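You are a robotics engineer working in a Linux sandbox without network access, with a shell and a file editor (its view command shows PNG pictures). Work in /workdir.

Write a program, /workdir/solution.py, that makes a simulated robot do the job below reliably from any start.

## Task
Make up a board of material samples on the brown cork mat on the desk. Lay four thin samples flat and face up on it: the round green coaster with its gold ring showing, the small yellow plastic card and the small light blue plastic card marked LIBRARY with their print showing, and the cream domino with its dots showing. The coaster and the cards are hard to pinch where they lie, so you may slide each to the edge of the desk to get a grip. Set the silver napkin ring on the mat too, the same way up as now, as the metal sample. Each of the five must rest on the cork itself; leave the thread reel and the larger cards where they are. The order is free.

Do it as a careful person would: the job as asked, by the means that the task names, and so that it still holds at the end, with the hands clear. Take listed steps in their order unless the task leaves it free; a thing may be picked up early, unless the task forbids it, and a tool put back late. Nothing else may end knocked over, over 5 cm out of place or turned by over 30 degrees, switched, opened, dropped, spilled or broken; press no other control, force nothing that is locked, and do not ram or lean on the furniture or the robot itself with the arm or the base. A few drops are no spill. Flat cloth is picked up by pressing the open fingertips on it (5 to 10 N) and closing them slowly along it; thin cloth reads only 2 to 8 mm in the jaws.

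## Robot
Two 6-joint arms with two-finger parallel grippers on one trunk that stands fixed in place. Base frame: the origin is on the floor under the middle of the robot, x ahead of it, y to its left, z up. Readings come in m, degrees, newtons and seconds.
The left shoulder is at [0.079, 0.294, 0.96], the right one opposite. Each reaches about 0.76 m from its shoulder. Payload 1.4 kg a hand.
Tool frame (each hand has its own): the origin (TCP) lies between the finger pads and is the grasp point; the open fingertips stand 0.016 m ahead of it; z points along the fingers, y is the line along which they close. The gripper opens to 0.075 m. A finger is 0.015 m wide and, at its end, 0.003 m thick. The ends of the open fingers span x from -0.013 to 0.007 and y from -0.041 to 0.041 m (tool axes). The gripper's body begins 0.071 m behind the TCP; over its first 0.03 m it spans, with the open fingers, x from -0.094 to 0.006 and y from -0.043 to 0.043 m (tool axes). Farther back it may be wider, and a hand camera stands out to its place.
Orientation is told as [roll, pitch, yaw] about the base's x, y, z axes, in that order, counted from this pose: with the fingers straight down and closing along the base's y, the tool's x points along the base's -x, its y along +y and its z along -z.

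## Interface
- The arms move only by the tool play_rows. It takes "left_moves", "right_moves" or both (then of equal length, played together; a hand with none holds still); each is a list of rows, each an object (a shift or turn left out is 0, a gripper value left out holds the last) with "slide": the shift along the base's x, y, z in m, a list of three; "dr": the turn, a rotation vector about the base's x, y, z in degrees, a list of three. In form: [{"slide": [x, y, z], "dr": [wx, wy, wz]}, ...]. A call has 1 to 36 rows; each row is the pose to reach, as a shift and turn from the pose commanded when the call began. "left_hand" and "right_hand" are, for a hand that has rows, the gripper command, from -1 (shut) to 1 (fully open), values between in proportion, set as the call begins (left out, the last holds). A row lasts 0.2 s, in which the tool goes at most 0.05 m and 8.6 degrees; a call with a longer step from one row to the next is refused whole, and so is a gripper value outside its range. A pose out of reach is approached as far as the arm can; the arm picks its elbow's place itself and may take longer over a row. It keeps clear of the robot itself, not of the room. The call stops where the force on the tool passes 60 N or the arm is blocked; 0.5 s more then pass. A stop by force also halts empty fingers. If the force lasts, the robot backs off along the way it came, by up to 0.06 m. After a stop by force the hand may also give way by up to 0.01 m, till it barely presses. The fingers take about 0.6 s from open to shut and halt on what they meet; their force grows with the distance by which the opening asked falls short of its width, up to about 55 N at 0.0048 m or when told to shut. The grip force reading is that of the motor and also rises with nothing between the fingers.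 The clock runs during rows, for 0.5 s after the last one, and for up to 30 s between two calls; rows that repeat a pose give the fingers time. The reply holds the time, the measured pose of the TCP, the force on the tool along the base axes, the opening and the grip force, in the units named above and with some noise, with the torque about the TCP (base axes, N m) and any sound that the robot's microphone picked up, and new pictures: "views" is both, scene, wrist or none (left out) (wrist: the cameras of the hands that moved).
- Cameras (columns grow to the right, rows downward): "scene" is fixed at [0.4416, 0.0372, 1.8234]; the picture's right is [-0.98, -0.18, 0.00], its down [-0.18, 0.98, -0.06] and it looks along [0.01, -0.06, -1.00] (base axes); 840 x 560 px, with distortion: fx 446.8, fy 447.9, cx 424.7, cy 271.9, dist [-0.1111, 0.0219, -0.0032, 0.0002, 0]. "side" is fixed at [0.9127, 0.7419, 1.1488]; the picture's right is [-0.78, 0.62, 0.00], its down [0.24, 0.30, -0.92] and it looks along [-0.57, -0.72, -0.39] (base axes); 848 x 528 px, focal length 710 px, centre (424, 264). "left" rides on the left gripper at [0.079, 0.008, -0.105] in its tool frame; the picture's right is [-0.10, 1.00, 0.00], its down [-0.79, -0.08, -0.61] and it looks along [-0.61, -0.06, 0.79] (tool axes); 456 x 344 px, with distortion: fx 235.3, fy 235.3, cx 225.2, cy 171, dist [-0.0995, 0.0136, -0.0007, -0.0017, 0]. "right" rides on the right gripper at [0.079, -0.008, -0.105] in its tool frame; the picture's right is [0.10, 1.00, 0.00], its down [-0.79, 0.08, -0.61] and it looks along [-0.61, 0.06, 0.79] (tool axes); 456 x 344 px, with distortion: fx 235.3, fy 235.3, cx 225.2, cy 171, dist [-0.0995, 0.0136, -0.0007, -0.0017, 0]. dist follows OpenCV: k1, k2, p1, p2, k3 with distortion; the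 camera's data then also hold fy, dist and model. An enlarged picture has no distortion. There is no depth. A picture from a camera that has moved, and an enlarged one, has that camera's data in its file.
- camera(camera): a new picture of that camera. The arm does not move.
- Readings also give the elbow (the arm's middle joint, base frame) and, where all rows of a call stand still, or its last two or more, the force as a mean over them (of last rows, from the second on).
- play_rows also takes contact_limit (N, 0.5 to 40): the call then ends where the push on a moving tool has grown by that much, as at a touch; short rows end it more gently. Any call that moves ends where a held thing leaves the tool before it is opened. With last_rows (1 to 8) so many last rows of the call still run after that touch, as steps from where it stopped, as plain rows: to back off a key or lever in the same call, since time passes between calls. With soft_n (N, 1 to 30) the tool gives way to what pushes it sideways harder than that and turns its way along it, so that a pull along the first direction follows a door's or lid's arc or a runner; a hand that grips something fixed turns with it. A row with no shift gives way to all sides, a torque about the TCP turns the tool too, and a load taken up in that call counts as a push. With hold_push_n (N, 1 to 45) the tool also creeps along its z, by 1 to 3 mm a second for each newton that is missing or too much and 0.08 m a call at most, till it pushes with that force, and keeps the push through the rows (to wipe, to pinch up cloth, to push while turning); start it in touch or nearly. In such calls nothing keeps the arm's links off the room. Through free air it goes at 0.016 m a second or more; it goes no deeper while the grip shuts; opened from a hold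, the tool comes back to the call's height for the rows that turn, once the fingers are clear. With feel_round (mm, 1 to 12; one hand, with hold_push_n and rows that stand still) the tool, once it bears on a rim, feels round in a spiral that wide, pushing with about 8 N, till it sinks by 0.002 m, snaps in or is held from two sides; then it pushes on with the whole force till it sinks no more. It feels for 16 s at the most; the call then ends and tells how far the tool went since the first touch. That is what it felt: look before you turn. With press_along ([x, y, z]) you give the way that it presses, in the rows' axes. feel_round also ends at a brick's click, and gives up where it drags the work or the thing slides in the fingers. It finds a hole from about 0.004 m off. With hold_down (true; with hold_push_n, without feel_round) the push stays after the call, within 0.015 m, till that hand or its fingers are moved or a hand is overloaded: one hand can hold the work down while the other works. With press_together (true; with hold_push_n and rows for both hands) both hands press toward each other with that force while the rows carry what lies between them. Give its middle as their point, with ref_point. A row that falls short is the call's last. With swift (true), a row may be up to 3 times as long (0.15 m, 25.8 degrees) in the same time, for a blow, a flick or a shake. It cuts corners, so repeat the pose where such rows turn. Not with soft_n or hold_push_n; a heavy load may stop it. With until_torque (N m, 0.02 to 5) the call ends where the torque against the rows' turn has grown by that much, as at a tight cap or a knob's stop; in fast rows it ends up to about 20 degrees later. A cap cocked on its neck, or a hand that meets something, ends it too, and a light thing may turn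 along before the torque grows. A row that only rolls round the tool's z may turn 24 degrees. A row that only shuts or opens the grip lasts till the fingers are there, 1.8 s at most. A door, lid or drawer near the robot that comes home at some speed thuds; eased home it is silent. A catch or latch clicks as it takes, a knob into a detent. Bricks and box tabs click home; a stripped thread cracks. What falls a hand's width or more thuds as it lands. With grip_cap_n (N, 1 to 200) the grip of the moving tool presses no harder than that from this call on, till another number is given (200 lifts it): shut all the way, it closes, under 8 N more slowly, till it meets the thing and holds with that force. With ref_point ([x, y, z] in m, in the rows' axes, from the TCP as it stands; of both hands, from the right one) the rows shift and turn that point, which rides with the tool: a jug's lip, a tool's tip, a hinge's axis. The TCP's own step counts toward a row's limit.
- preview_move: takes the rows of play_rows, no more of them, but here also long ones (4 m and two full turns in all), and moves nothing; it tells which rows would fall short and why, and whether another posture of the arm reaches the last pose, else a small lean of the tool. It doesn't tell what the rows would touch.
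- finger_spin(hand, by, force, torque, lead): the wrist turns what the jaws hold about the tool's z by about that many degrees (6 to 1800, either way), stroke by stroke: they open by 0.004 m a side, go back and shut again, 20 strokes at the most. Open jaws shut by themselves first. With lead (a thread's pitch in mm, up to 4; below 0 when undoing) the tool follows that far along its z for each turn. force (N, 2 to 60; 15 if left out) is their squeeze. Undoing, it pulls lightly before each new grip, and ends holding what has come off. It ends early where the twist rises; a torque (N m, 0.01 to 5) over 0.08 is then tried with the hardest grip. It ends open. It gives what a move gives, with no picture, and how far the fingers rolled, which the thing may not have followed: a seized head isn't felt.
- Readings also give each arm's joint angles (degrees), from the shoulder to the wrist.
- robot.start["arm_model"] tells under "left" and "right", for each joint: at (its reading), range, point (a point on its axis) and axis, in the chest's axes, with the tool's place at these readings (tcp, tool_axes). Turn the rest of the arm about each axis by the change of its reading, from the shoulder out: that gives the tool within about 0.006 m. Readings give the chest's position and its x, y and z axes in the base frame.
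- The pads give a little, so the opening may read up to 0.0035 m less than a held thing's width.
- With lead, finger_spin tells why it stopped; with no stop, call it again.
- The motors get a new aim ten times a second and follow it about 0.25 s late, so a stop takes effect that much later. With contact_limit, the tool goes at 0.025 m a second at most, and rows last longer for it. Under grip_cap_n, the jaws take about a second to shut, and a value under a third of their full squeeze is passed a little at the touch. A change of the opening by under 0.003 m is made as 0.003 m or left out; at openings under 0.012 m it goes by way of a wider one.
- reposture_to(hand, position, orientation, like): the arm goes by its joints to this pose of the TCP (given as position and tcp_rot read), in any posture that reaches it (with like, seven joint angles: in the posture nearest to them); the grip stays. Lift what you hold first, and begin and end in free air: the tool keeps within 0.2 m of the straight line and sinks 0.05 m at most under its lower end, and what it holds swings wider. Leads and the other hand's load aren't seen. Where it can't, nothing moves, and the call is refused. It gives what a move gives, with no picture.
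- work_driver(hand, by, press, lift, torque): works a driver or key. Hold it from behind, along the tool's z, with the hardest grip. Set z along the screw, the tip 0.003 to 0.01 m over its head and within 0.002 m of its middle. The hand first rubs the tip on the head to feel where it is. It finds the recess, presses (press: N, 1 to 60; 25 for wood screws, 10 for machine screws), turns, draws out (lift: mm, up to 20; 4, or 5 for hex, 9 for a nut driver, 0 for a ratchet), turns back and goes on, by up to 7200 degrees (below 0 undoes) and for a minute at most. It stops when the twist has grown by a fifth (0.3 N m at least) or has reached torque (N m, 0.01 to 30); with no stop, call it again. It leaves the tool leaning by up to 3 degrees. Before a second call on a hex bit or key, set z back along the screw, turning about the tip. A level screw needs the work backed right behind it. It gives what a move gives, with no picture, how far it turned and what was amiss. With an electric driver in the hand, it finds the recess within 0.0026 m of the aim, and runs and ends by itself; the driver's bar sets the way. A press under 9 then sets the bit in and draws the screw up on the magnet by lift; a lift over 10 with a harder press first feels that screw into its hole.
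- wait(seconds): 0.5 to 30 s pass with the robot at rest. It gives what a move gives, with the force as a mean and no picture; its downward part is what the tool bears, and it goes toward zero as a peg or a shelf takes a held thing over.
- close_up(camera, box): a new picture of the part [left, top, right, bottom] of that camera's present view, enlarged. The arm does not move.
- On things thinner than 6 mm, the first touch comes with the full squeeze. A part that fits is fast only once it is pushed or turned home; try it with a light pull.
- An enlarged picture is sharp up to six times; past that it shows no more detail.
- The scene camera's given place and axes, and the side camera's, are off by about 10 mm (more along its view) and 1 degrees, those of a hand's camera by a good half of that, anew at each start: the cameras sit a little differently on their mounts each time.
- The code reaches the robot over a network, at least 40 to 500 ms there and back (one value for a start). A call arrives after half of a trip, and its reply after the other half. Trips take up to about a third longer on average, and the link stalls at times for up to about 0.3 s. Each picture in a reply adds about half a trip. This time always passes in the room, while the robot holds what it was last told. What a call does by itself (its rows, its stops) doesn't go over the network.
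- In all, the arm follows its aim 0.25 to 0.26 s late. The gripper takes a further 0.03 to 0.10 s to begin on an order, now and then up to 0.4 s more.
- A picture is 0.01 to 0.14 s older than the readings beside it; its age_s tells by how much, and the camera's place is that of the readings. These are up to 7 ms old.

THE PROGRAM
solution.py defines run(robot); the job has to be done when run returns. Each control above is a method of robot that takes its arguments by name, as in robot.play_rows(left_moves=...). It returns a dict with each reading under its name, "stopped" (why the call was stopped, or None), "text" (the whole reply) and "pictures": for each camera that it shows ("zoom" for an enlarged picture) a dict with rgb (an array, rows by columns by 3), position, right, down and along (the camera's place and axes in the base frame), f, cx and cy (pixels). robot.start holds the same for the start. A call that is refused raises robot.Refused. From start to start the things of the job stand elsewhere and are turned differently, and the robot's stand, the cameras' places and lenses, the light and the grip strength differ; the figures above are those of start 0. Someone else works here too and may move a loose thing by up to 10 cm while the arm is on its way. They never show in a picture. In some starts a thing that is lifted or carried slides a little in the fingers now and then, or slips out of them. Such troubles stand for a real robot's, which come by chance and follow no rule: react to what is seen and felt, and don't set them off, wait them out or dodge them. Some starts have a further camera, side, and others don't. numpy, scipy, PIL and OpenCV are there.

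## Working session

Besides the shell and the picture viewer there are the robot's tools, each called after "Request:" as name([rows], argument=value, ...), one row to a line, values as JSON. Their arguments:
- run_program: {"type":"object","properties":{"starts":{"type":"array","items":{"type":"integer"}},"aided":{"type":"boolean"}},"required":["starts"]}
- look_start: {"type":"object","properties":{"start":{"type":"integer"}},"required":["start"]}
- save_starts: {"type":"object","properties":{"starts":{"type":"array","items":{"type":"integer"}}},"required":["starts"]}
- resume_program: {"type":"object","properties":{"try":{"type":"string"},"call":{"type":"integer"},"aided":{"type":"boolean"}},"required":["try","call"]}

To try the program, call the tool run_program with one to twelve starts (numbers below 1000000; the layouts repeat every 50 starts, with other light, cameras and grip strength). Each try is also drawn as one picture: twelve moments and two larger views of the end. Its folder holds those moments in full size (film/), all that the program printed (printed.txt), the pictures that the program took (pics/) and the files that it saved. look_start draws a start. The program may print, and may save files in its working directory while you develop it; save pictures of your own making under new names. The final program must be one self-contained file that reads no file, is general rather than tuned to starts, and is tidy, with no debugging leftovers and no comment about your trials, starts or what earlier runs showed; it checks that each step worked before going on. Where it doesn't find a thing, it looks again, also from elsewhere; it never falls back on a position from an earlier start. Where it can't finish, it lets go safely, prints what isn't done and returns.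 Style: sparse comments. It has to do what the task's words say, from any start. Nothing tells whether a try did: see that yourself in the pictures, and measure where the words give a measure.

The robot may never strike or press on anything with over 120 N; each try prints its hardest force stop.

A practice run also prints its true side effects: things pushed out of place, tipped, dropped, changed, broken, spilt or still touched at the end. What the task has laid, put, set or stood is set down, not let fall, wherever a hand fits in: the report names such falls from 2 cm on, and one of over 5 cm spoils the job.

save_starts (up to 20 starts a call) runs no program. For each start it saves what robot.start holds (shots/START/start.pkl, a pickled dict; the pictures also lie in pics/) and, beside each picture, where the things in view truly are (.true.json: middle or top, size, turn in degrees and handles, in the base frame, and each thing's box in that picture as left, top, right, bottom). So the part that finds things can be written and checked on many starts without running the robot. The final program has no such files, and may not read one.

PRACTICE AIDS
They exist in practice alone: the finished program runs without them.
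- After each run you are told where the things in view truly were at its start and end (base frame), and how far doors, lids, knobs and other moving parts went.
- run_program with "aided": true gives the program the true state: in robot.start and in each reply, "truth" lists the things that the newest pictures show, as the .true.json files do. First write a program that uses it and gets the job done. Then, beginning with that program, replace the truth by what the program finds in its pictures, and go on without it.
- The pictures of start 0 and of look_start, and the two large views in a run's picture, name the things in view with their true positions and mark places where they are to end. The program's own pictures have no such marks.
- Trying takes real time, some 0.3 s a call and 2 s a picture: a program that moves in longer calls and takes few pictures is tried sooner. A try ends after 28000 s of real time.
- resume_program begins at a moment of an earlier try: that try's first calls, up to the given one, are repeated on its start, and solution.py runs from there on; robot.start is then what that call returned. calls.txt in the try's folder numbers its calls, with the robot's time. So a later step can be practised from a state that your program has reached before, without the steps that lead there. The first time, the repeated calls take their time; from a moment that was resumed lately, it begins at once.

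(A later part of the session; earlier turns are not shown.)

```bash
cd /workdir && cat src/p1_vision.py
```

```text
"""Lays the coaster, both small cards, the domino and the napkin ring on the cork mat.

Everything is planned in a map frame: the scene camera's view of the desk, levelled and scaled
on things of known size. Each arm is registered to that map through its hand camera.
"""
import itertools
from collections import Counter
from contextlib import suppress
from dataclasses import dataclass
from functools import lru_cache, partial

import cv2
import numpy as np
from scipy.linalg import block_diag
from scipy.optimize import least_squares
from scipy.spatial.transform import Rotation

DEG = np.pi / 180
UP = np.array([0.0, 0.0, 1.0])
DESK = 0.735  # the desk top in the map frame; its height for each arm is found by sight
SIZE = {
    "mat": (0.2595, 0.1895, 0.007),
    "coaster": (0.0958, 0.0958, 0.006),
    "yellow card": (0.085, 0.054, 0.001),
    "blue card": (0.085, 0.054, 0.001),
    "domino": (0.048, 0.024, 0.008),
    "ring": (0.045, 0.045, 0.028),
    "reel": (0.030, 0.030, 0.045),
}
ROUND = ("coaster", "ring", "reel")
FLAT = ("coaster", "yellow card", "blue card")
OUTLINED = ("mat",) + FLAT
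SAMPLES = FLAT + ("domino", "ring")
PIPS = np.array([[-0.012, 0], [0.006, 0.006], [0.006, -0.006], [0.018, 0.006], [0.018, -0.006]])
MAP_X, MAP_Y, MAP_RES = (0.26, 0.90), (-0.72, 0.72), 0.001


class Setback(Exception):
    """A step didn't work; the desk has to be looked at afresh."""


class Slipped(Setback):
    """The robot felt a thing leave its fingers."""


# ---------------------------------------------------------------- geometry

def rot(vector):
    return cv2.Rodrigues(np.asarray(vector, float))[0]


def rotvec(matrix):
    return Rotation.from_matrix(matrix).as_rotvec()


def heading(angle):
    return np.stack([np.cos(angle), np.sin(angle)], -1)


def turned(xy, angle):
    c, s = np.cos(angle), np.sin(angle)
    return np.stack([c * xy[..., 0] - s * xy[..., 1], s * xy[..., 0] + c * xy[..., 1]], -1)


def norm(v):
    return np.linalg.norm(v, axis=-1)


def distance(kind, pose, xy):
    """Signed distance from points to the footprint of a thing at pose (x, y, yaw)."""
    if kind in ROUND:
        return norm(xy - pose[..., :2]) - SIZE[kind][0] / 2
    d = np.abs(turned(xy - pose[..., :2], -pose[..., 2])) - np.array(SIZE[kind][:2]) / 2
    return norm(np.maximum(d, 0)) + np.minimum(d.max(-1), 0)


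def rim(kind, pose=np.zeros(3), count=24):
    points = heading(np.arange(count) * 2 * np.pi / count)
    if kind not in ROUND:
        points = points / np.abs(points).max(1, keepdims=True)
    return pose[..., :2] + turned(points * np.array(SIZE[kind][:2]) / 2, pose[..., 2])


def gaps(kind, poses, other, pose):
    """The gap between a thing at each of many poses and another thing; below zero where they overlap."""
    if kind in ROUND:
        return distance(other, pose, poses[..., :2]) - SIZE[kind][0] / 2
    if other in ROUND:
        return distance(kind, poses, pose[:2]) - SIZE[other][0] / 2
    c, s = abs(np.cos(poses[..., 2:] - pose[2])), abs(np.sin(poses[..., 2:] - pose[2]))
    a, b = np.array(SIZE[kind][:2]) / 2, np.array(SIZE[other][:2]) / 2
    apart = poses[..., :2] - pose[:2]
    return np.maximum((abs(turned(apart, -poses[..., 2])) - a - c * b - s * b[::-1]).max(-1),
                      (abs(turned(apart, -pose[2])) - b - c * a - s * a[::-1]).max(-1))


def extent(kind, poses, angle):
    """How far a thing reaches from its middle in the direction of angle."""
    if kind in ROUND:
        return SIZE[kind][0] / 2 + 0 * (poses[..., 2] - angle)
    return abs(heading(angle - poses[..., 2])) @ SIZE[kind][:2] / 2


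def border(kind, poses, mat):
    """How much cork shows round a thing at its narrowest; below zero where it sticks out."""
    reach = np.stack([extent(kind, poses, mat[2] + turn) for turn in (0, np.pi / 2)], -1)
    return (np.array(SIZE["mat"][:2]) / 2 - abs(turned(poses[..., :2] - mat[:2], -mat[2])) - reach).min(-1)


def moved_by(kind, pose, other):
    return abs(distance(kind, pose, rim(kind, other))).max()


# ---------------------------------------------------------------- pictures

def sample(image, uv):
    uv = np.asarray(uv, np.float32)
    return cv2.remap(image, uv[..., 0], uv[..., 1], cv2.INTER_LINEAR)


def blur(image, sigma):
    return cv2.GaussianBlur(image.astype(np.float32), (0, 0), sigma)


def morph(mask, operation, size):
    kernel = cv2.getStructuringElement(cv2.MORPH_ELLIPSE, (size, size))
    return cv2.morphologyEx(mask.astype(np.uint8), operation, kernel)


def tones(colour):
    """Log lightness, red over green and green over blue of colours relative to the desk's."""
    log = np.log(colour + 0.02)
    return log.mean(-1), log[..., 0] - log[..., 1], log[..., 1] - log[..., 2]


def has_colour(kind, light, red, yellow):
    if kind == "mat":
        return (red > 0.13) & (yellow > 0.2) & (light > -1.3) & (abs(red - 0.79 * yellow) < 0.51 * yellow)
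    if kind == "coaster":
        return (red < -0.07) & (yellow > -0.02) & (light < -0.45) & (yellow - red > 0.14)
    if kind == "yellow card":
        return (abs(yellow - 0.28) < 0.17) & (abs(red - 0.035) < 0.075) & (light > -0.55) & (red < 0.45 * yellow)
    return (red + yellow < -0.045) & (red < -0.02) & (light > -0.45)


class View:
    """A picture with its camera, in colours relative to the desk's white."""

    def __init__(self, rgb, origin, axes, matrix, dist=np.zeros(5), white=None):
        self.rgb, self.origin, self.axes, self.matrix, self.dist = rgb, origin, axes, matrix, dist
        self.white = self.desk_white() if white is None else white
        self.colour = (blur(rgb, 0.7) / self.white).astype(np.float32)
        self.grey, self.tones = self.colour.mean(2), tones(self.colour)

    @classmethod
    def of(cls, picture, pose=None, white=None):
        if pose is None:
            axes = np.column_stack([picture["right"], picture["down"], picture["along"]])
            pose = np.array(picture["position"]), rot(rotvec(axes))
        matrix = np.array([[picture["f"], 0, picture["cx"] - 0.5],
                           [0, picture.get("fy", picture["f"]), picture["cy"] - 0.5], [0, 0, 1]])
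        return cls(picture["rgb"], *pose, matrix, np.array(picture.get("dist", np.zeros(5)), float), white)

    def desk_white(self):
        height, width = self.rgb.shape[:2]
        uv = np.mgrid[2:width:5, 2:height:5].reshape(2, -1).T
        xy = self.ground(uv)
        on_desk = (abs(xy[:, 0] - 0.62) < 0.15) & (abs(xy[:, 1]) < 0.6)
        if on_desk.sum() > 50:
            uv = uv[on_desk]
        colours = self.rgb[uv[:, 1], uv[:, 0]].astype(float)
        level = colours.min(1)
        return np.maximum(np.median(colours[level >= 0.85 * np.percentile(level, 95)], 0), 1)

    def rays(self, uv):
        uv = np.asarray(uv, float).reshape(-1, 1, 2)
        xy = cv2.undistortPointsIter(uv, self.matrix, self.dist, None, None, (3, 20, 1e-9))[:, 0]
        return np.column_stack([xy, np.ones(len(xy))])

    def ground(self, uv, z=DESK):
        d = self.rays(uv) @ self.axes.T
        return self.origin[:2] + d[:, :2] * (z - self.origin[2]) / np.minimum(d[:, 2:], -1e-3)

    def pixel(self, xy, z=DESK):
        d = (xy - self.origin[:2]) @ self.axes[:2] + np.multiply.outer(z - self.origin[2], self.axes[2])
        depth = np.maximum(d[..., 2], 1e-3)
        x, y = d[..., 0] / depth, d[..., 1] / depth
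        k1, k2, p1, p2, k3 = self.dist
        r = x * x + y * y
        gain = 1 + r * (k1 + r * (k2 + r * k3))
        bent = np.stack([x * gain + 2 * p1 * x * y + p2 * (r + 2 * x * x),
                         y * gain + 2 * p2 * x * y + p1 * (r + 2 * y * y)], -1)
        return bent * np.diag(self.matrix)[:2] + self.matrix[:2, 2]

    def shows(self, uv, border=2):
        return ((uv > border) & (uv < np.array(self.rgb.shape[1::-1]) - 1 - border)).all(-1)

    def blobs(self, kind, depth=None):
        """Contours of a thing's colour; of those that run on over the floor, only the stretches on the desk."""
        mask = morph(has_colour(kind, *self.tones), cv2.MORPH_OPEN, 3)
        if kind == "coaster":
            dark = (self.tones[0] < -0.45) & (self.tones[1] < 0.08)
            mask |= morph(morph(mask, cv2.MORPH_OPEN, 9), cv2.MORPH_DILATE, 19) & dark
        mask = morph(mask, cv2.MORPH_CLOSE, 7)
        contours = cv2.findContours(mask, cv2.RETR_EXTERNAL, cv2.CHAIN_APPROX_NONE)[0]
        blobs = []
        for contour in (c[:, 0] for c in contours if cv2.contourArea(c) > 250):
            xy = self.ground(contour).astype(np.float32)
            if depth and cv2.minEnclosingCircle(xy)[1] > 0.54 * np.hypot(*SIZE[kind][:2]):
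                contour, xy = (np.roll(a, -depth(xy).argmin(), 0) for a in (contour, xy))
                blobs += np.split(contour, np.flatnonzero(depth(xy) < 0.002))
            else:
                blobs.append(contour)
        return [blob for blob in blobs if len(blob) > 40]


class Outline:
    """Sub-pixel edge points of a coloured blob, as rays of the camera that saw it."""

    def __init__(self, view, kind, contour):
        count = len(contour)
        at = np.linspace(0, count, min(160 if kind == "mat" else 80, count // 3), endpoint=False).astype(int)
        along = (contour[(at + 5) % count] - contour[at - 5]).astype(float)
        along /= norm(along)[:, None] + 1e-9
        out = turned(along, np.pi / 2)
        uv = contour[at, None] + out[:, None] * np.arange(-5, 5.1, 0.5)[:, None]
        profile = sample(view.colour, uv)
        inner, outer = profile[:, :3].mean(1), profile[:, -3:].mean(1)
        if kind == "coaster":
            green = has_colour(kind, *tones(profile))
            inner[:] = np.median(profile[green], 0) if green.any() else 0
        step = outer - inner
        axis = step - (0.5 if kind == "coaster" else 0.95) * step.mean(1, keepdims=True)
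        share = ((profile - inner[:, None]) * axis[:, None]).sum(2) / ((step * axis).sum(1)[:, None] + 1e-9)
        shift = 5.25 - 0.5 * np.clip(2 * share - 0.5, 0, 1).sum(1)
        lit = profile[:, -6:].max(2).min(1) > 0.48
        good = (has_colour(kind, *tones(inner)) & ~has_colour(kind, *tones(outer))
                & lit & (abs(shift) < 3.5) & view.shows(uv).all(1) & (norm(along) > 0.5))
        self.kind, self.count = kind, int(good.sum())
        if self.count:
            points = (contour[at] + out * shift[:, None])[good]
            self.rays, here = view.rays(points), view.ground(points)
            a, b = view.ground(points + out[good]) - here, view.ground(points + along[good]) - here
            size = abs(a[:, 0] * b[:, 1] - a[:, 1] * b[:, 0]) / (norm(b) + 1e-9) + 1e-6
            self.pixel_angle = size / (view.origin[2] - DESK)

    def misfit(self, pose, z, origin, axes):
        """Distances in pixels between the edge points and the silhouette of the thing lying at z."""
        d = self.rays @ axes.T
        slope = d[:, :2] / np.minimum(d[:, 2:], -1e-3)
        bevel = 0.001 if self.kind == "mat" else 0
        low, high = (distance(self.kind, pose, origin[:2] + slope * (level - origin[2]))
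                     for level in (z + bevel, z + SIZE[self.kind][2] - bevel))
        return np.minimum(low, high) / self.pixel_angle / (origin[2] - DESK)


def robust_fit(residuals, guess, spread=np.inf):
    """Least squares that discount outliers, held near the guess by its spread."""
    def loss(power, z):
        base = 1 + z
        rho = np.array([(base ** power - 1) / power, base ** (power - 1), (power - 1) * base ** (power - 2)])
        rho[:, -len(guess):] = np.broadcast_arrays(z[-len(guess):], 1, 0)
        return rho

    x = guess
    for power, scale in ((0.5, 1.0), (0.01, 0.7)):
        fit = least_squares(lambda v: np.r_[residuals(v), (v - guess) / spread], x,
                            loss=partial(loss, power), f_scale=scale, x_scale=0.01, max_nfev=50)
        x = fit.x
    fit.fun, fit.jac = fit.fun[:-len(guess)], fit.jac[:-len(guess)]
    return fit


# ---------------------------------------------------------------- finding things

def outline_near(view, kind, pose, reach, depth):
    """The outline round the largest patch of a thing's colour within reach of its footprint, and those as near."""
    def away(patch):
        return max(np.percentile(distance(kind, pose, view.ground(patch[::4])), 60), 0)

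    patches = [patch for patch in view.blobs(kind, depth) if away(patch) < reach]
    if not patches:
        return None
    reach = away(max(patches, key=cv2.contourArea)) + 0.3 * reach
    patches = [patch for patch in patches if away(patch) < reach]
    mask = cv2.fillConvexPoly(np.zeros(view.grey.shape, np.uint8), cv2.convexHull(np.vstack(patches)), 1)
    outline = Outline(view, kind, cv2.findContours(mask, cv2.RETR_EXTERNAL, cv2.CHAIN_APPROX_NONE)[0][0][:, 0])
    return outline if outline.count >= 15 else None


def follow_outlined(view, kind, guess, z, depth=None):
    """The pose of a thing that lies near a guess, or None."""
    outline = outline_near(view, kind, guess, 0.025, depth)
    if outline is None:
        return None
    fit = robust_fit(lambda v: outline.misfit(guess + v[:3], z + v[3], view.origin, view.axes) / 1.5,
                     np.zeros(4), [0.02, 0.02, 0.5, 0.004])
    trace("follow", kind, outline.count, (abs(fit.fun) < 1.2).mean(), fit.x * [1000, 1000, 1 / DEG, 1000])  #D
    return guess + fit.x[:3] if (abs(fit.fun) < 1.2).mean() > 0.65 and abs(fit.x[3]) < 0.02 else None


def find_outlined(top, kind, height_at, depth, leeway):
    """The blob whose edge best fits the thing's known shape, as (pose, outline); its height may be off by leeway."""
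    length, width, _ = SIZE[kind]
    tolerance = (1 + 8 * length) * (1 + 10 * leeway)
    girth = np.pi * length if kind in ROUND else 2 * (length + width)
    best, found = 0.41, None
    for contour in top.blobs(kind, depth):
        hull = cv2.convexHull(contour)[:, 0]
        if not 0.35 < cv2.contourArea(hull) * MAP_RES ** 2 / (length * width) < 1.6:
            continue
        outline = Outline(top, kind, contour)
        if outline.count < 15:
            continue
        z = height_at(top.ground(hull.mean(0))[0])
        centre, _, angle = cv2.minAreaRect(top.ground(hull, z).astype(np.float32))
        for yaw in (angle, angle + 90)[:1 if kind in ROUND else 2]:
            fit = robust_fit(lambda v: outline.misfit(v[:3], v[3], top.origin, top.axes) / tolerance,
                             np.r_[centre, yaw * DEG, z], [np.inf] * 3 + [leeway])
            pose = np.r_[top.ground(top.pixel(fit.x[:2], fit.x[3]), z)[0], fit.x[2]]
            spacing = cv2.arcLength(contour, False) * MAP_RES / min(160 if kind == "mat" else 80, len(contour) // 3)
            score = ((abs(fit.fun) < 1.2).sum() - (fit.fun > 2).sum()) * spacing / girth
            face = pose[:2] + np.multiply.outer([0.3, 0.5, 0.7, 0.85], rim(kind, pose) - pose[:2])
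            filled = has_colour(kind, *tones(sample(top.colour, top.pixel(face, z)))).mean()
            score *= min(filled / (0.4 if kind == "mat" else 0.75), 1)
            trace("outlined?", kind, fit.x, score, filled, level=2)  #D
            if score > best and -0.005 < depth(pose) < 0.38 and abs(fit.x[3] - z) < 0.15:
                best, found = score, (pose, outline)
    return found


def find_domino(top, height_at):
    spots = blur(top.grey, 3.5) - blur(top.grey, 1.0)
    peaks = (spots == cv2.dilate(spots, np.ones((7, 7)))) & (spots > 0.08)
    uv = np.argwhere(peaks)[:, ::-1].astype(float)[:30000]
    if len(uv) < len(PIPS):
        return None
    around = sample(top.colour.min(2), uv[:, None] + 4.7 * heading(np.arange(12) * 30 * DEG))
    middle = sample(top.grey, uv[:, None])[:, 0]
    uv = uv[(np.sort(around, 1)[:, 1] > middle + 0.2) & (np.median(around, 1) > 0.65)]
    if len(uv) < len(PIPS):
        return None
    xy = top.ground(uv, DESK + SIZE["domino"][2])
    span = PIPS[3] - PIPS[0]
    best, found = 0.0025, None
    for i, j in np.argwhere(abs(norm(xy[:, None] - xy) - norm(span)) < 0.003):
        yaw = np.arctan2(*(xy[j] - xy[i])[::-1]) - np.arctan2(span[1], span[0])
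        chosen = norm((xy[i] + turned(PIPS - PIPS[0], yaw))[:, None] - xy).argmin(1)
        seen = top.ground(uv[chosen], height_at(xy[chosen].mean(0)) + SIZE["domino"][2])
        a, b = PIPS - PIPS.mean(0), seen - seen.mean(0)
        yaw = np.arctan2((a[:, 0] * b[:, 1] - a[:, 1] * b[:, 0]).sum(), (a * b).sum())
        error = norm(turned(a, yaw) - b).max()
        if error < best:
            best, found = error, np.r_[seen.mean(0) - turned(PIPS.mean(0), yaw), yaw]
    return found


def radial_slope(top, image, centres, radius, z):
    """How the image changes outward across a level circle round each centre."""
    spokes = heading(np.arange(40) * 9 * DEG)
    inner, outer = (sample(image, top.pixel(centres[:, None] + (radius + d) * spokes, z)) for d in (-0.0012, 0.0012))
    return outer - inner


def dips(image, inner, outer, depth, count):
    """Pixels of the deepest blobs that are darker than what surrounds them."""
    contrast = blur(image, outer) - blur(image, inner)
    found = np.argwhere((contrast == cv2.dilate(contrast, np.ones((21, 21)))) & (contrast > depth))
    return found[np.argsort(-contrast[tuple(found.T)])[:count], ::-1]


def grid(centre, reach, step):
    ticks = np.arange(-reach, reach + step / 2, step)
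    return centre + np.stack(np.meshgrid(ticks, ticks), -1).reshape(-1, 2)


def follow_domino(view, guess, z):
    """The domino's pose if all its pips show near where a guess has them, or None."""
    shifts = grid(np.zeros(2), 0.015, 0.0005) @ view.axes[:, :2].T
    probes = turned(PIPS[:, None] + np.vstack([[0, 0], 0.0045 * heading(np.arange(8) * 45 * DEG)]), guess[2])
    uv = view.pixel(guess[:2] + probes.reshape(-1, 2) + shifts[:, None, :2], z + SIZE["domino"][2] + shifts[:, 2:])
    grey = sample(view.grey, uv).reshape(len(shifts), len(PIPS), -1) + 0.02
    score = (1 - grey[..., 0] / np.minimum(grey[..., 1:5], grey[..., 5:]).mean(-1)).min(1)
    trace("domino score", score.max())  #D
    return guess + shifts[score.argmax()] * [1, 1, 0] if score.max() > 0.06 else None


def fit_ring(view, guess, z):
    """How sharply a rim shows near a guess, how pale it is round a dark hollow, and its pose."""
    radius, height = SIZE["ring"][0] / 2, SIZE["ring"][2]
    centres = grid(guess, 0.01, 0.001)
    edges = [np.sqrt(np.minimum(abs(radial_slope(view, view.grey, centres, r, z + height)), 0.15) / 0.15).mean(1)
             for r in (radius - 0.004, radius)]
    score = np.sqrt(edges[0] * edges[1])
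    centre = centres[score.argmax()]
    spokes = heading(np.arange(24) * 15 * DEG)[None]
    wall = sample(view.colour, view.pixel(centre + (radius - 0.002) * spokes, z + height))[0]
    hollow = sample(view.grey, view.pixel(centre + 0.005 * spokes, z + height / 2)).mean()
    tint = np.median(np.ptp(wall, axis=1) / (wall.mean(1) + 0.02))
    trace("ring?", centre, score.max(), tint, hollow, wall.mean(), level=2)  #D
    return score.max(), min(wall.mean() - hollow, hollow, 0.2) - 0.2 * tint, np.r_[centre, 0.0]


def find_ring(top, height_at, on_desk):
    best, found = 0.8, None
    for uv in dips(top.grey, 8, 22, 0.04, 80):
        z = height_at(top.ground(uv)[0])
        guess = top.ground(uv, z + SIZE["ring"][2] / 2)[0]
        if on_desk(guess):
            sharp, pale, pose = fit_ring(top, guess, z)
            if sharp + pale > best:
                best, found = sharp + pale, pose
    return found


def find_reel(top, on_desk):
    """A plain white disc that stands out from its own shadow."""
    grey = top.colour.min(2)
    radius, z = SIZE["reel"][0] / 2, DESK + SIZE["reel"][2]
    best, found = 0.55, None
    for uv in dips(grey, 10, 30, 0.015, 120):
        centre = top.ground(uv, z - 0.03)[0]
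        if not on_desk(centre):
            continue
        centres = grid(centre, 0.027, 0.0015)
        slope = np.clip(-radial_slope(top, grey, centres, radius, z) / 0.08, -1, 1)
        score = (np.sign(slope) * np.sqrt(abs(slope))).mean(1)
        centre = centres[score.argmax()]
        face = sample(grey, top.pixel(grid(centre, 0.008, 0.002), z)[None])
        trace("reel?", centre, score.max(), face.min(), level=2)  #D
        if score.max() > best and face.min() > 0.75:
            best, found = score.max(), np.r_[centre, 0.0]
    return found


def find_edge(top):
    """The desk's front edge as (normal pointing onto the desk, offset): the innermost long step to white."""
    pale = blur(1.6 * top.colour[..., 2] - 0.6 * top.colour[..., 0], 0.8)
    ys, xs = np.arange(-0.55, 0.55, 0.004), np.arange(0.32, 0.58, 0.001)

    def steps(x, slope, width):
        xy = np.stack(np.broadcast_arrays(x[:, None] + slope * ys, ys), -1)
        inner, outer = (sample(pale, top.pixel(xy + [d, 0])) for d in (width, -width))
        return inner - outer, inner

    slopes = np.arange(-0.27, 0.27, 0.004)
    scores = []
    for slope in slopes:
        (near, _), (far, inner) = steps(xs, slope, 0.003), steps(xs, slope, 0.007)
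        scores.append((np.clip(np.minimum(near, far) / 0.08, 0, 1) * (inner > 0.8)).mean(1))
    i, j = np.unravel_index(np.argmax(scores), (len(slopes), len(xs)))
    trace("edge score", scores[i][j], level=2)  #D
    if scores[i][j] < 0.25:
        return None
    near = xs[j] + np.arange(-0.006, 0.006, 0.00025)
    step = steps(near, slopes[i], 0.001)[0]
    wide, inner = steps(xs[j:j + 1], slopes[i], 0.007)
    good = (wide[0] > 0.03) & (inner[0] > 0.8)
    x = (near[step.argmax(0)] + slopes[i] * ys)[good]
    offset, slope = robust_fit(lambda v: (v[0] + v[1] * ys[good] - x) / 0.001, [xs[j], slopes[i]]).x
    scale = np.hypot(1, slope)
    return np.array([1, -slope]) / scale, offset / scale


def from_above(views):
    """One camera's pictures merged into one that looks straight down, later ones on top."""
    origin = views[0].origin
    xs, ys = np.arange(MAP_X[1], MAP_X[0], -MAP_RES), np.arange(MAP_Y[1], MAP_Y[0], -MAP_RES)
    xy = np.stack(np.meshgrid(xs, ys, indexing="ij"), -1)
    rgb = np.zeros(xy.shape[:2] + (3,), np.uint8)
    for view in views:
        uv = view.pixel(xy)
        shown = view.shows(uv, 1)
        rgb[shown] = sample(view.rgb, uv)[shown]
    focal = (origin[2] - DESK) / MAP_RES
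    matrix = np.array([[focal, 0, (ys[0] - origin[1]) / MAP_RES], [0, focal, (xs[0] - origin[0]) / MAP_RES], [0, 0, 1]])
    axes = np.array([[0.0, -1, 0], [-1, 0, 0], [0, 0, -1]])
    return View(rgb, origin, axes, matrix, white=views[0].white)
```

```bash
cd /workdir && cat src/p2_arm.py src/p3_desk.py
```

```text
# ---------------------------------------------------------------- the arms

OPEN = 0.075
TIP = np.array([0.003, 0.0, 0.0135])
STIFFNESS = np.array([80, 80, 80, 10, 10, 10])  # of the joints, N m per radian
FRICTION = np.array([[0.19, 0.02, 0.16, 0.14, 0.31, 0.19], [0, 0.078, 0.04, 0.16, 0, 0]]) * DEG  # lag, and per N m
DROOP = np.array([0, 0.14, 0.09, 0, 0, 0]) * DEG
PLATE = np.array([0.158, 0.431, 0.027])  # half the size of the plate that the arms stand on
FINGERS_DOWN = np.diag([-1.0, 1.0, -1.0])
FINGERS_AHEAD = np.array([[0.0, 0, 1], [0, 1, 0], [-1, 0, 0]])


def spin(axis, angle):
    c, s = np.cos(angle), np.sin(angle)
    i, j = (axis + 1) % 3, (axis + 2) % 3
    matrix = np.zeros(np.shape(angle) + (3, 3))
    matrix[..., axis, axis] = 1
    matrix[..., i, i], matrix[..., i, j], matrix[..., j, i], matrix[..., j, j] = c, -s, s, c
    return matrix


def attitude(yaw, pitch, roll=0.0):
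    """Tool axes for fingers heading to yaw and pitched down; unrolled, the jaws close sideways."""
    return spin(2, yaw) @ spin(1, pitch) @ spin(0, roll) @ FINGERS_AHEAD


def forward(axes):
    level = axes[..., 2] * [1, 1, 0]
    return level / (norm(level)[..., None] + 1e-9)


def point(xy, z):
    xy = np.asarray(xy, float)
    return np.concatenate([xy, np.zeros_like(xy[..., :1])], -1) + np.multiply.outer(z, UP)


def hand_points(opening):
    """Points on the fingers and on the rest of the hand, in tool axes from between the fingertips."""
    fingers = []
    for depth, back, thick in ((0, 0.005, 0.003), (0.012, 0.017, 0.005), (0.025, 0.03, 0.008), (0.035, 0.04, 0.011),
                               (0.045, 0.05, 0.015), (0.055, 0.062, 0.018), (0.065, 0.078, 0.021), (0.075, 0.095, 0.025)):
        for x in np.linspace(0.006, -back, 2 + int(back / 0.012)):
            fingers += [(x, side * (opening / 2 + t), -depth) for side in (-1, 1) for t in (0, thick)]
    body = list(itertools.product(np.linspace(-0.095, 0.006, 5), np.linspace(-0.043, 0.043, 5), (-0.087, -0.115)))
    body += [(x - 0.045, y, z) for x, y in 0.036 * heading(np.arange(8) * 45 * DEG) for z in (-0.15, -0.19, -0.22)]
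    body += list(itertools.product((0.064, 0.098), (-0.022, 0.022), (-0.113, -0.145)))
    return np.array(fingers), np.array(body)


def weight_torques(q):
    levers = np.cos(np.cumsum(q[..., 1:4], -1)) * [7.5, 4.6, 1.4]
    torques = np.zeros_like(q)
    torques[..., 1:4] = np.cumsum(levers[..., ::-1], -1)[..., ::-1]
    return torques


class Chain:
    """Closed-form kinematics of the fingertips; the joints are azimuth, three pitches, wrist yaw and roll."""

    def __init__(self, start, side):
        model, frame = start["arm_model"][side], np.array(start["chest axes"])
        points = start["chest position"] + np.array(model["point"] + [model["tcp"]]) @ frame
        axes = np.array(model["axis"]) @ frame
        tool = (np.array(model["tool_axes"]) @ frame).T
        wrist = points[5] + axes[5] * ((points[6] - points[5]) @ axes[5])
        outward = np.cross(axes[1], UP)
        links = np.diff([points[1], points[3], points[4], wrist], axis=0)
        self.base = np.r_[points[0][:2], points[1][2]]
        self.neck = (points[1] - points[0]) @ outward
        self.lengths = norm(links)
        self.hand = (points[7] - wrist) @ tool + TIP
        bends = np.diff(np.arctan2(-links[:, 2], links @ outward), prepend=0)
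        ranges = np.array(model["range"]) * DEG
        pitches = ranges[[1, 3, 4]] + (bends - np.array(model["at"])[[1, 3, 4]] * DEG)[:, None]
        self.limits = np.vstack([[-2, 2], pitches, ranges[5:] - ranges[5:].mean(1, keepdims=True)])
        self.limits[2, 0] = 8 * DEG

    def forward(self, q):
        pitches = np.cumsum(q[..., 1:4], -1)
        radius, drop = self.neck + np.cos(pitches) @ self.lengths, np.sin(pitches) @ self.lengths
        axes = spin(2, q[..., 0]) @ spin(1, pitches[..., 2]) @ attitude(q[..., 4], 0.0, q[..., 5])
        return self.base + point(heading(q[..., 0]) * radius[..., None], -drop) + axes @ self.hand, axes

    def inverse(self, tip, axes):
        wrist = tip - axes @ self.hand - self.base
        azimuth = np.arctan2(wrist[..., 1], wrist[..., 0])
        m = spin(2, -azimuth) @ axes @ FINGERS_AHEAD.T
        pitch = np.arctan2(-m[..., 2, 0], m[..., 0, 0])
        yaw, roll = np.arcsin(np.clip(m[..., 1, 0], -1, 1)), np.arctan2(-m[..., 1, 2], m[..., 1, 1])
        upper, fore, link = self.lengths
        r, drop = norm(wrist[..., :2]) - self.neck - link * np.cos(pitch), -wrist[..., 2] - link * np.sin(pitch)
        elbow = np.arccos(np.clip((r * r + drop * drop - upper ** 2 - fore ** 2) / (2 * upper * fore), -1, 1))
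        shoulder = np.arctan2(drop, r) - np.arctan2(fore * np.sin(elbow), upper + fore * np.cos(elbow))
        return np.stack([azimuth, shoulder, elbow, pitch - shoulder - elbow, yaw, roll], -1)

    def slack(self, q):
        """The angle left to the nearest joint limit, or less where the hand nears the robot's body."""
        pitches = np.cumsum(q[..., 1:4], -1)
        radii, drops = (np.cumsum(part(pitches) * self.lengths, -1) for part in (np.cos, np.sin))
        wrist = self.base + point(heading(q[..., :1]) * (self.neck + radii[..., 1:, None]), -drops[..., 1:])
        tip, axes = self.forward(q)
        hand = tip[..., None, :] + [[-0.045, 0, -0.1], [0.081, 0, -0.136]] @ axes.swapaxes(-1, -2)
        beyond = abs(np.concatenate([wrist, hand], -2) - (self.base[2] - 0.135) * UP) - PLATE
        room = (norm(np.maximum(beyond, 0)) - [0.051, 0.037, 0.055, 0.024]).min(-1)
        room = np.minimum(room, norm(hand[..., 1, :2] - self.base[:2]) - 0.064)
        return np.minimum(np.minimum(q - self.limits[:, 0], self.limits[:, 1] - q).min(-1), 8 * (room - 0.003))


class Registration:
    """Where an arm and its camera truly are on the map.

    The values are base shift and tilt, joint offsets, sag, backlash, and the camera's skew and shift.
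    A smooth warp takes up what they don't explain.
    """

    MEAN = np.r_[np.zeros(11), np.array([0.03, 0.03, 0.33, 0.14, 0.03, 0, 0, 0.05, 0.03]) * DEG, np.zeros(6)]
    SPREAD = np.r_[[0.025] * 3, np.array([0.5, 0.6, 1.2, 0.8, 0.8, 3, 2, 3, 0.05, 0.05, 0.15]
                                         + [0.035] * 6 + [0.5] * 3) * DEG, [0.008] * 3]

    def __init__(self, chain, mount):
        self.chain, self.mount = chain, mount
        self.forget()

    def forget(self):
        self.values, self.fixes = self.MEAN.copy(), []
        self.knots = self.pulls = np.zeros((0, 3))

    @staticmethod
    def joint_error(values, q, way):
        error = values[5:11] - values[14:20] * way + np.zeros_like(q)
        error[..., 1:4] += values[11:14] * weight_torques(q)[..., 1:4]
        return error

    def nearness(self, tip):
        return np.exp(-0.5 * (norm(tip[..., None, :] - self.knots) / 0.15) ** 2)

    def unwarped(self, q, way, values):
        tip, axes = self.chain.forward(q + self.joint_error(values, q, way))
        tilt = rot([values[3], values[4], 0])
        return self.chain.base + values[:3] + (tip - self.chain.base) @ tilt.T, tilt @ axes

    def pose(self, q, way=0.0):
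        tip, axes = self.unwarped(q, way, self.values)
        return tip + self.nearness(tip + self.nearness(tip) @ self.pulls) @ self.pulls, axes

    def joints(self, tip, axes):
        tilt = rot([self.values[3], self.values[4], 0])
        tip = tip - self.nearness(tip) @ self.pulls - self.values[:3]
        q = self.chain.inverse(self.chain.base + (tip - self.chain.base) @ tilt, tilt.T @ axes)
        read = q - self.joint_error(self.values, q, 0.0)
        read[..., 2] *= q[..., 2] > 0
        return read

    def camera(self, tip, axes, values=None):
        skew, shift = (self.values if values is None else values)[20:].reshape(2, 3)
        axes = axes @ rot(skew)
        return tip + axes @ (self.mount[0] + shift), axes @ self.mount[1]

    def learn(self, q, way, origin, axes, covariance):
        """Refits to one more measured camera pose, with as much warp and camera shift as there is evidence of."""
        self.fixes.append((q, way, origin, axes, covariance))
        qs, ways, origins, frames, noise = map(np.array, zip(*self.fixes))
        ahead = -(self.mount[0] + self.values[23:]) @ self.mount[1]
        self.knots = origins + frames @ ahead

        def errors(values):
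            origin, axes = self.camera(*self.unwarped(qs, ways, values), values)
            return np.hstack([self.knots - origin - axes @ ahead, rotvec(frames @ axes.swapaxes(1, 2))]).ravel()

        def solve(warp, shift):
            freedom = np.r_[np.ones(23), [shift] * 3] ** 2
            field = warp ** 2 * np.kron(self.nearness(self.knots), np.diag([1, 1, 1, 0, 0, 0]))
            scatter = np.tile(np.diag([0.0006 + 0.1 * warp] * 3 + [0.003] * 3) ** 2, (len(qs), 1, 1))
            scatter[-1] /= 4
            doubt = np.ones(len(qs))
            for _ in range(4):
                loose = (noise + scatter) * doubt[:, None, None]
                total = freedom * slopes @ slopes.T + field + block_diag(*loose)
                weights = np.linalg.solve(total, error).reshape(-1, 6)
                doubt[:-1] = (1 + doubt * np.einsum("ni,nij,nj->n", weights, loose, weights) / 20)[:-1]
            surprise = error @ weights.ravel() + np.linalg.slogdet(total)[1]
            return surprise, freedom * (weights.ravel() @ slopes), warp ** 2 * weights[:, :3]

        for _ in range(2):
            error = errors(self.values)
            slopes = np.column_stack([error - errors(self.values + step) for step in np.diag(self.SPREAD) / 100]) * 100
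            error += slopes @ ((self.values - self.MEAN) / self.SPREAD)
            fits = itertools.starmap(solve, itertools.product((0.0003, 0.002, 0.006), (0.08, 1)))
            _, scaled, self.pulls = min(fits, key=lambda fit: fit[0])
            self.values = self.MEAN + scaled * self.SPREAD


class Arm:
    """Moves one hand in map coordinates, allowing for the friction in its joints."""

    def __init__(self, robot, side):
        self.robot, self.side, self.outward = robot, side, 1 if side == "left" else -1
        self.chain = Chain(robot.start, side)
        self.way, self.push, self.idle_squeeze = np.zeros(6), np.zeros(3), np.inf
        self.mounted, self.registered, self.barred = False, False, []
        self.read(robot.start)
        self.aim = self.q.copy()
        tip, axes = self.chain.forward(self.q)
        view = View.of(robot.start["pictures"][side])
        self.model = Registration(self.chain, [(view.origin - tip) @ axes, axes.T @ view.axes])
        self.rest = self.chain.inverse(self.chain.base + [0.17, 0.2 * self.outward, -0.03],
                                       attitude(45 * DEG * self.outward, 80 * DEG))

    def read(self, reply):
        axes = Rotation.from_euler("xyz", reply[self.side + "_tcp_rot"], degrees=True).as_matrix() @ FINGERS_DOWN
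        self.q = self.chain.inverse(reply[self.side + "_position"] + axes @ TIP, axes)
        self.opening, self.squeeze = reply[self.side + "_gripper_width"], reply[self.side + "_grasp_force"]

    @property
    def pose(self):
        return self.model.pose(self.q, self.way)

    def away(self, xy):
        return norm(xy[..., :2] - self.chain.base[:2] - self.model.values[:2])

    def slack(self, tip, axes):
        """As the chain's, but none near postures that the arm has failed to reach."""
        q = self.model.joints(tip, axes)
        return np.min([self.chain.slack(q)] + [norm(q - barred) - 6 * DEG for barred in self.barred], 0)

    def play(self, path, opening=None, push=np.zeros(3)):
        """Follows joint targets while the fingertips push with a force."""
        aims, last, way = [self.aim], self.q, self.way
        for q in path:
            way = np.clip(way + (q - last) / (0.12 * DEG), -1, 1)
            aim = q - DROOP + way * (self.model.values[14:20] + FRICTION[0] + FRICTION[1] * abs(weight_torques(q)))
            self.push += np.clip(push - self.push, -1.5, 1.5) if push.any() else -self.push
            levers = (self.chain.forward(q + 1e-4 * np.eye(6))[0] - self.chain.forward(q)[0]) / 1e-4
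            aim += levers @ self.push / STIFFNESS
            aim = np.clip(aim, self.chain.limits[:, 0] + 0.5 * DEG, self.chain.limits[:, 1] - 0.5 * DEG)
            tips, axes = self.chain.forward(np.array([aims[-1], aim]))
            parts = 1 + int(max(norm(tips[1] - tips[0]) / 0.043, norm(rotvec(axes[1] @ axes[0].T)) / (8 * DEG)))
            aims += list(np.linspace(aims[-1], aim, parts + 1)[1:])
            last = q
        for first in range(1, len(aims), 36):
            self.send(np.array(aims[first:first + 36]), opening)
        self.way = way

    def send(self, aims, opening):
        tips, axes = self.chain.forward(np.vstack([self.aim, aims]))
        tcp = tips - axes @ TIP
        shifts, turns = (tcp[1:] - tcp[0]).round(6), (rotvec(axes[1:] @ axes[0].T) / DEG).round(4)
        order = {self.side + "_moves": [{"slide": a.tolist(), "dr": b.tolist()} for a, b in zip(shifts, turns)]}
        if opening is not None:
            order[self.side + "_hand"] = float(np.clip(2 * opening / OPEN - 1, -1, 1))
        self.sent = np.vstack([self.aim, aims])  #D
        reply = self.robot.play_rows(**order)
        self.read(reply)
        trace_reply(self, reply)  #D
        self.aim = aims[-1]
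        if reply["stopped"] or "out of reach" in reply["text"]:
            self.aim, self.way = self.q.copy(), np.zeros(6)
            if "left the tool" in reply["text"]:
                raise Slipped(f"something slipped from the {self.side} hand")
            self.barred.append(aims[-1])
            raise Setback(f"the {self.side} arm stopped short: {reply['stopped'] or 'out of reach'}")

    def eased(self, path_at, step):
        """Joint targets along a path of 0..1 that start and end slowly, about step apart at the fastest."""
        tips, axes = self.model.pose(path_at(np.linspace(0, 1, 21)))
        turns = norm(rotvec(axes[1:] @ axes[:-1].swapaxes(1, 2)))
        count = 2 + int(1.5 * np.maximum(norm(np.diff(tips, axis=0)), 0.3 * turns).sum() / step)
        return path_at((1 - np.cos(np.linspace(0, np.pi, count + 1)[1:])) / 2)

    def straight(self, start, end):
        turn = rotvec(end[1] @ start[1].T)
        return lambda s: self.model.joints(start[0] + np.outer(s, end[0] - start[0]),
                                           Rotation.from_rotvec(np.outer(s, turn)).as_matrix() @ start[1])

    def line(self, tip, axes, step=0.012, start=None, **options):
        self.play(self.eased(self.straight(start or self.pose, (tip, axes)), step), **options)

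    def reach(self, tip, axes, within=0.002, **options):
        """A straight move through free air, corrected till the readings agree."""
        self.line(tip, axes, **options)
        aim = tip
        for _ in range(3):
            miss = self.pose[0] - tip
            trace("  miss", miss * 1000, level=2)  #D
            if norm(miss) < within:
                break
            aim = aim - 0.5 * miss
            self.play([self.model.joints(aim, axes)])
        trace("  reached", self.pose[0], "miss", (self.pose[0] - tip) * 1000)  #D

    def grip(self, opening):
        self.send(np.tile(self.aim, (4, 1)), opening)

    def view(self, height=None):
        """A picture from the hand camera; height is that of the fingertips where they bear on something."""
        tip, axes = self.pose
        camera = self.model.camera(tip if height is None else point(tip[:2], height), axes)
        return View.of(self.robot.camera(camera=self.side)["pictures"][self.side], camera)

    def find_mount(self):
        """Places the hand camera against the open fingertips that it sees; False if they don't stand out."""
        corners = np.array([[0.0045, side * (self.opening / 2 + 0.0013), -0.0004] for side in (-1, 1)])
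        whole = View.of(self.robot.start["pictures"][self.side], self.model.mount)
        u, v = whole.pixel(corners[:, :2], corners[:, 2]).mean(0).astype(int).tolist()
        picture = self.robot.close_up(camera=self.side, box=[u - 112, v - 84, u + 112, v + 84])["pictures"]["zoom"]
        view = View.of(picture, self.model.mount)
        bright = blur(view.rgb.max(2), 0.7)
        black, white = np.percentile(bright, [4, 85])
        dark = morph(bright < black + 0.4 * (white - black), cv2.MORPH_OPEN, 3)
        half, ends = dark.shape[1] // 2, []
        for left in (0, half):
            _, labels, stats, _ = cv2.connectedComponentsWithStats(dark[:, left:left + half])
            rooted = [k for k in np.unique(labels[-1]) if k]
            if not rooted:
                return False
            rows, columns = np.nonzero(labels == max(rooted, key=lambda k: stats[k, cv2.CC_STAT_AREA]))
            if not 3 < (rows == rows.min() + 8).sum() < 22:
                return False
            ends.append([left + columns[rows < rows.min() + 2].mean(), rows.min() - 1])
        seen = view.rays(ends)[:, :2]

        def residuals(origin):
            d = (corners - origin) @ view.axes
            return (d[:, :2] / d[:, 2:] - seen).ravel()

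        fit = least_squares(residuals, view.origin)
        trace("mount", self.side, (fit.x - view.origin) * 1000, abs(fit.fun).max())  #D
        if abs(fit.fun).max() > 0.008 or norm(fit.x - view.origin) > 0.025:
            return False
        self.model.mount[0] = fit.x
        return True


# ---------------------------------------------------------------- the desk

class Desk:
    """The map: the front edge, the things of the job and the clutter, as the scene camera last saw them."""

    def __init__(self, robot):
        self.robot = robot
        view = View.of(robot.start["pictures"]["scene"])
        self.camera = view.origin, view.axes
        self.things, self.outlines = {}, {}
        self.whole = self.top = self.clutter = self.inward = self.offset = None

    def depth(self, xy):
        return xy[..., :2] @ self.inward - self.offset

    def height_at(self, xy):
        on_mat = "mat" in self.things and distance("mat", self.things["mat"], xy[:2]) < 0
        return DESK + SIZE["mat"][2] * on_mat

    def foot(self, kind):
        return DESK if kind == "mat" else self.height_at(self.things[kind])

    def enlarged(self, xy, reach):
        """A close-up that shows at least reach round a map point."""
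        centre, half = self.box(xy, reach)
        box = np.r_[centre - half, centre + half].round().astype(int).tolist()
        picture = self.robot.close_up(camera="scene", box=box)["pictures"]["zoom"]
        return View.of(picture, self.camera, self.whole.white)

    def box(self, xy, reach):
        size = np.array(self.whole.rgb.shape[1::-1])
        half = size / size[1] * reach * self.whole.matrix[0, 0] / (self.camera[0][2] - DESK)
        return np.clip(self.whole.pixel(xy), half, size - half), half

    def tiles(self, depth):
        """Close-ups that together cover the desk up to a depth."""
        xy = grid(np.array([0.55, 0.0]), 0.26 + depth, 0.03)
        xy = xy[(-0.03 < self.depth(xy)) & (self.depth(xy) < depth) & self.whole.shows(self.whole.pixel(xy), 15)]
        centres, half = self.box(xy, 0.21)
        covers = (abs(self.whole.pixel(xy) - centres[:, None]) < 0.95 * half).all(-1)
        missing, views = covers.any(0), []
        while missing.any():
            outermost = np.flatnonzero(missing)[xy[missing, 1].argmin()]
            best = ((covers & missing).sum(1) * covers[:, outermost]).argmax()
            views.append(self.enlarged(xy[best], 0.21))
            missing &= ~covers[best]
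        return views

    def survey(self, depth=0.28):
        self.whole = View.of(self.robot.camera(camera="scene")["pictures"]["scene"], self.camera)
        first = self.clutter is None
        if first:
            self.locate_edge(from_above([self.whole]))
        views = [self.whole] + self.tiles(depth)
        self.top = from_above(views)
        for leeway in (0.05, 0.005) if first else ():
            self.locate(self.top, OUTLINED, leeway)
            self.level(views)
            self.locate_edge(self.top)
        self.locate(self.top, SIZE)
        self.locate_clutter()
        trace_survey(self)  #D

    def locate_edge(self, top):
        edge = find_edge(top)
        if edge is None:
            raise Setback("the desk's edge isn't to be seen")
        self.inward, self.offset = edge

    def level(self, views):
        """Corrects the scene camera's tilt and height so that the known shapes come out right."""
        kinds = [kind for kind in OUTLINED if kind in self.things]
        if not kinds:
            raise Setback("neither the mat nor a flat sample is to be seen")
        origin, axes = self.camera

        def residuals(v):
            camera = origin + v[2] * UP, rot([v[0], v[1], 0]) @ self.top.axes
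            misfits = [self.outlines[kind].misfit(v[3 * i + 3:3 * i + 6], self.foot(kind), *camera)
                       for i, kind in enumerate(kinds)]
            return np.concatenate(misfits + [v[:3] / [0.04, 0.04, 0.1]])

        v = robust_fit(residuals, np.concatenate([np.zeros(3)] + [self.things[kind] for kind in kinds])).x
        trace("level", v[:2] / DEG, v[2])  #D
        self.camera = origin + v[2] * UP, rot([v[0], v[1], 0]) @ axes
        for view in views:
            view.origin, view.axes = self.camera
        self.top = from_above(views)

    def find(self, top, kind, leeway):
        def on_desk(xy):
            return 0 < self.depth(xy) < 0.38

        if kind == "domino":
            return find_domino(top, self.height_at)
        if kind == "ring":
            return find_ring(top, self.height_at, on_desk)
        if kind == "reel":
            return find_reel(top, on_desk)
        found = find_outlined(top, kind, (lambda xy: DESK) if kind == "mat" else self.height_at, self.depth, leeway)
        if found is None:
            return None
        self.outlines[kind] = found[1]
        return found[0]

    def locate(self, top, kinds, leeway=0.001):
        for kind in kinds:
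            self.things[kind] = self.find(top, kind, leeway)
            if self.things[kind] is None:
                del self.things[kind]

    def locate_clutter(self):
        """The distance to whatever else is dark or colourful on the desk, as the scene camera sees it."""
        light, red, yellow = self.top.tones
        mask = morph((light < -0.6) | (np.hypot(red, yellow) > 0.3), cv2.MORPH_OPEN, 7)
        corners = np.array([[0.02, -1], [0.02, 1], [-1, 1], [-1, -1]]) + [self.offset, 0]
        front = corners @ [self.inward, turned(self.inward, np.pi / 2)]
        known = np.zeros_like(mask)
        cv2.fillPoly(known, [self.top.pixel(front).astype(np.int32)], 1)
        for kind, pose in self.things.items():
            uv = np.vstack([self.top.pixel(rim(kind, pose), self.foot(kind) + z) for z in (0, SIZE[kind][2])])
            cv2.fillConvexPoly(known, cv2.convexHull(uv.astype(np.int32)), 1)
        mask &= (morph(known, cv2.MORPH_DILATE, 11) == 0) & morph(self.top.rgb.any(2), cv2.MORPH_CLOSE, 31)
        self.clutter = cv2.distanceTransform(1 - morph(mask, cv2.MORPH_OPEN, 5), cv2.DIST_L2, 3) * MAP_RES

    def room_to_clutter(self, points):
        uv = np.clip(self.top.pixel(points[..., :2], np.minimum(points[..., 2], DESK + 0.05)), 0,
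                     np.array(self.clutter.shape[::-1]) - 1).astype(int)
        return np.maximum(self.clutter[uv[..., 1], uv[..., 0]] - 0.004, points[..., 2] - DESK - 0.052)

    def room_to_things(self, points, skip=()):
        room = self.room_to_clutter(points)
        for kind, pose in self.things.items():
            if kind not in skip:
                above = points[..., 2] - self.foot(kind) - SIZE[kind][2]
                room = np.minimum(room, np.maximum(distance(kind, pose, points[..., :2]), above))
        return room

    def room_to_desk(self, points):
        above = points[..., 2] - DESK
        return np.minimum(np.maximum(-self.depth(points), above), above + 0.05)

    def room(self, tip, axes, opening, skip=()):
        """The hand's least distance from everything but the skipped things and the desk at the fingertips."""
        fingers, body = (tip[..., None, :] + part @ axes.swapaxes(-1, -2) for part in hand_points(opening))
        shanks = fingers[..., hand_points(opening)[0][:, 2] < -0.05, :]
        return np.min([self.room_to_things(fingers, skip).min(-1), self.room_to_desk(shanks).min(-1),
                       self.room_to_things(body).min(-1), self.room_to_desk(body).min(-1)], 0)

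    def spread(self, tip, axes, hold):
        """The opening that leaves the fingers most room between a thing and its neighbours."""
        sides = (0.015, 0.012, 0.009, 0.006)
        rooms = [min(side, self.room(tip, axes, hold.width + 2 * side, (hold.kind, "mat")) + 0.004) for side in sides]
        return hold.width + 2 * sides[np.argmax(rooms)]

    def sight(self, arm, sure=False):
        """Registers the arm by the outlines in its camera, and returns that camera's view.

        A large correction is accepted only if the map is sure to be up to date.
        """
        (tip, axes), view = arm.pose, arm.view()
        spread = np.repeat([0.03, 0.08] if sure else [0.006, 0.015], 3)
        outlines = [outline_near(view, kind, self.things[kind], 0.008 + 2 * spread[0], self.depth)
                    for kind in OUTLINED if kind in self.things and self.lies_level(kind)]
        outlines = [outline for outline in outlines if outline]
        if not outlines:
            trace("sight: nothing")  #D
            return view

        def camera(v):
            return arm.model.camera(tip + v[:3], rot(v[3:]) @ axes)

        def misfits(v):
            return [outline.misfit(self.things[outline.kind], self.foot(outline.kind), *camera(v)) for outline in outlines]

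        fit = robust_fit(lambda v: np.concatenate(misfits(v)), np.zeros(6), spread)
        trace("sight", arm.side, [(o.kind, o.count, round(float((abs(e) < 1).mean()), 2)) for o, e in zip(outlines, misfits(fit.x))], fit.x[:3] * 1000, fit.x[3:] / DEG)  #D
        trace_sight(self, arm, outlines, fit, tip, axes)  #D
        if (abs(fit.fun) < 1).mean() > 0.7 and (abs(fit.x) < 2 * spread).all():
            arm.model.learn(arm.q, arm.way, *camera(fit.x), np.linalg.inv(fit.jac.T @ fit.jac + np.eye(6)))
            view.origin, view.axes = arm.model.camera(*arm.pose)
        return view

    def follow(self, view, kind):
        """A thing's pose as a view shows it near where the map has it, or None."""
        pose, z = self.things[kind], self.foot(kind)
        if kind == "ring":
            score, _, seen = fit_ring(view, pose[:2], z)
            trace("ring score", score)  #D
            seen = seen if score > 0.6 else None
        elif kind == "domino":
            seen = follow_domino(view, pose, z)
        else:
            seen = follow_outlined(view, kind, pose, z, self.depth)
        trace("there?", kind, None if seen is None else (seen - pose)[:2] * 1000)  #D
        return seen

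    def agrees(self, kind, seen):
        return seen is not None and moved_by(kind, self.things[kind], seen) < 0.007

    def neighbours(self, kind, within):
        return [other for other, pose in self.things.items()
                if other not in (kind, "mat") and gaps(kind, self.things[kind], other, pose) < within]

    def on_cork(self, kind, margin=-0.001):
        """Whether a thing lies on the mat and overlaps no other."""
        return ({kind, "mat"} <= self.things.keys() and border(kind, self.things[kind], self.things["mat"]) > margin
                and not self.neighbours(kind, margin))

    def lies_level(self, kind):
        if kind == "mat" or "mat" not in self.things or self.on_cork(kind):
            return True
        return gaps(kind, self.things[kind], "mat", self.things["mat"]) > -0.002 and not self.neighbours(kind, -0.002)
```

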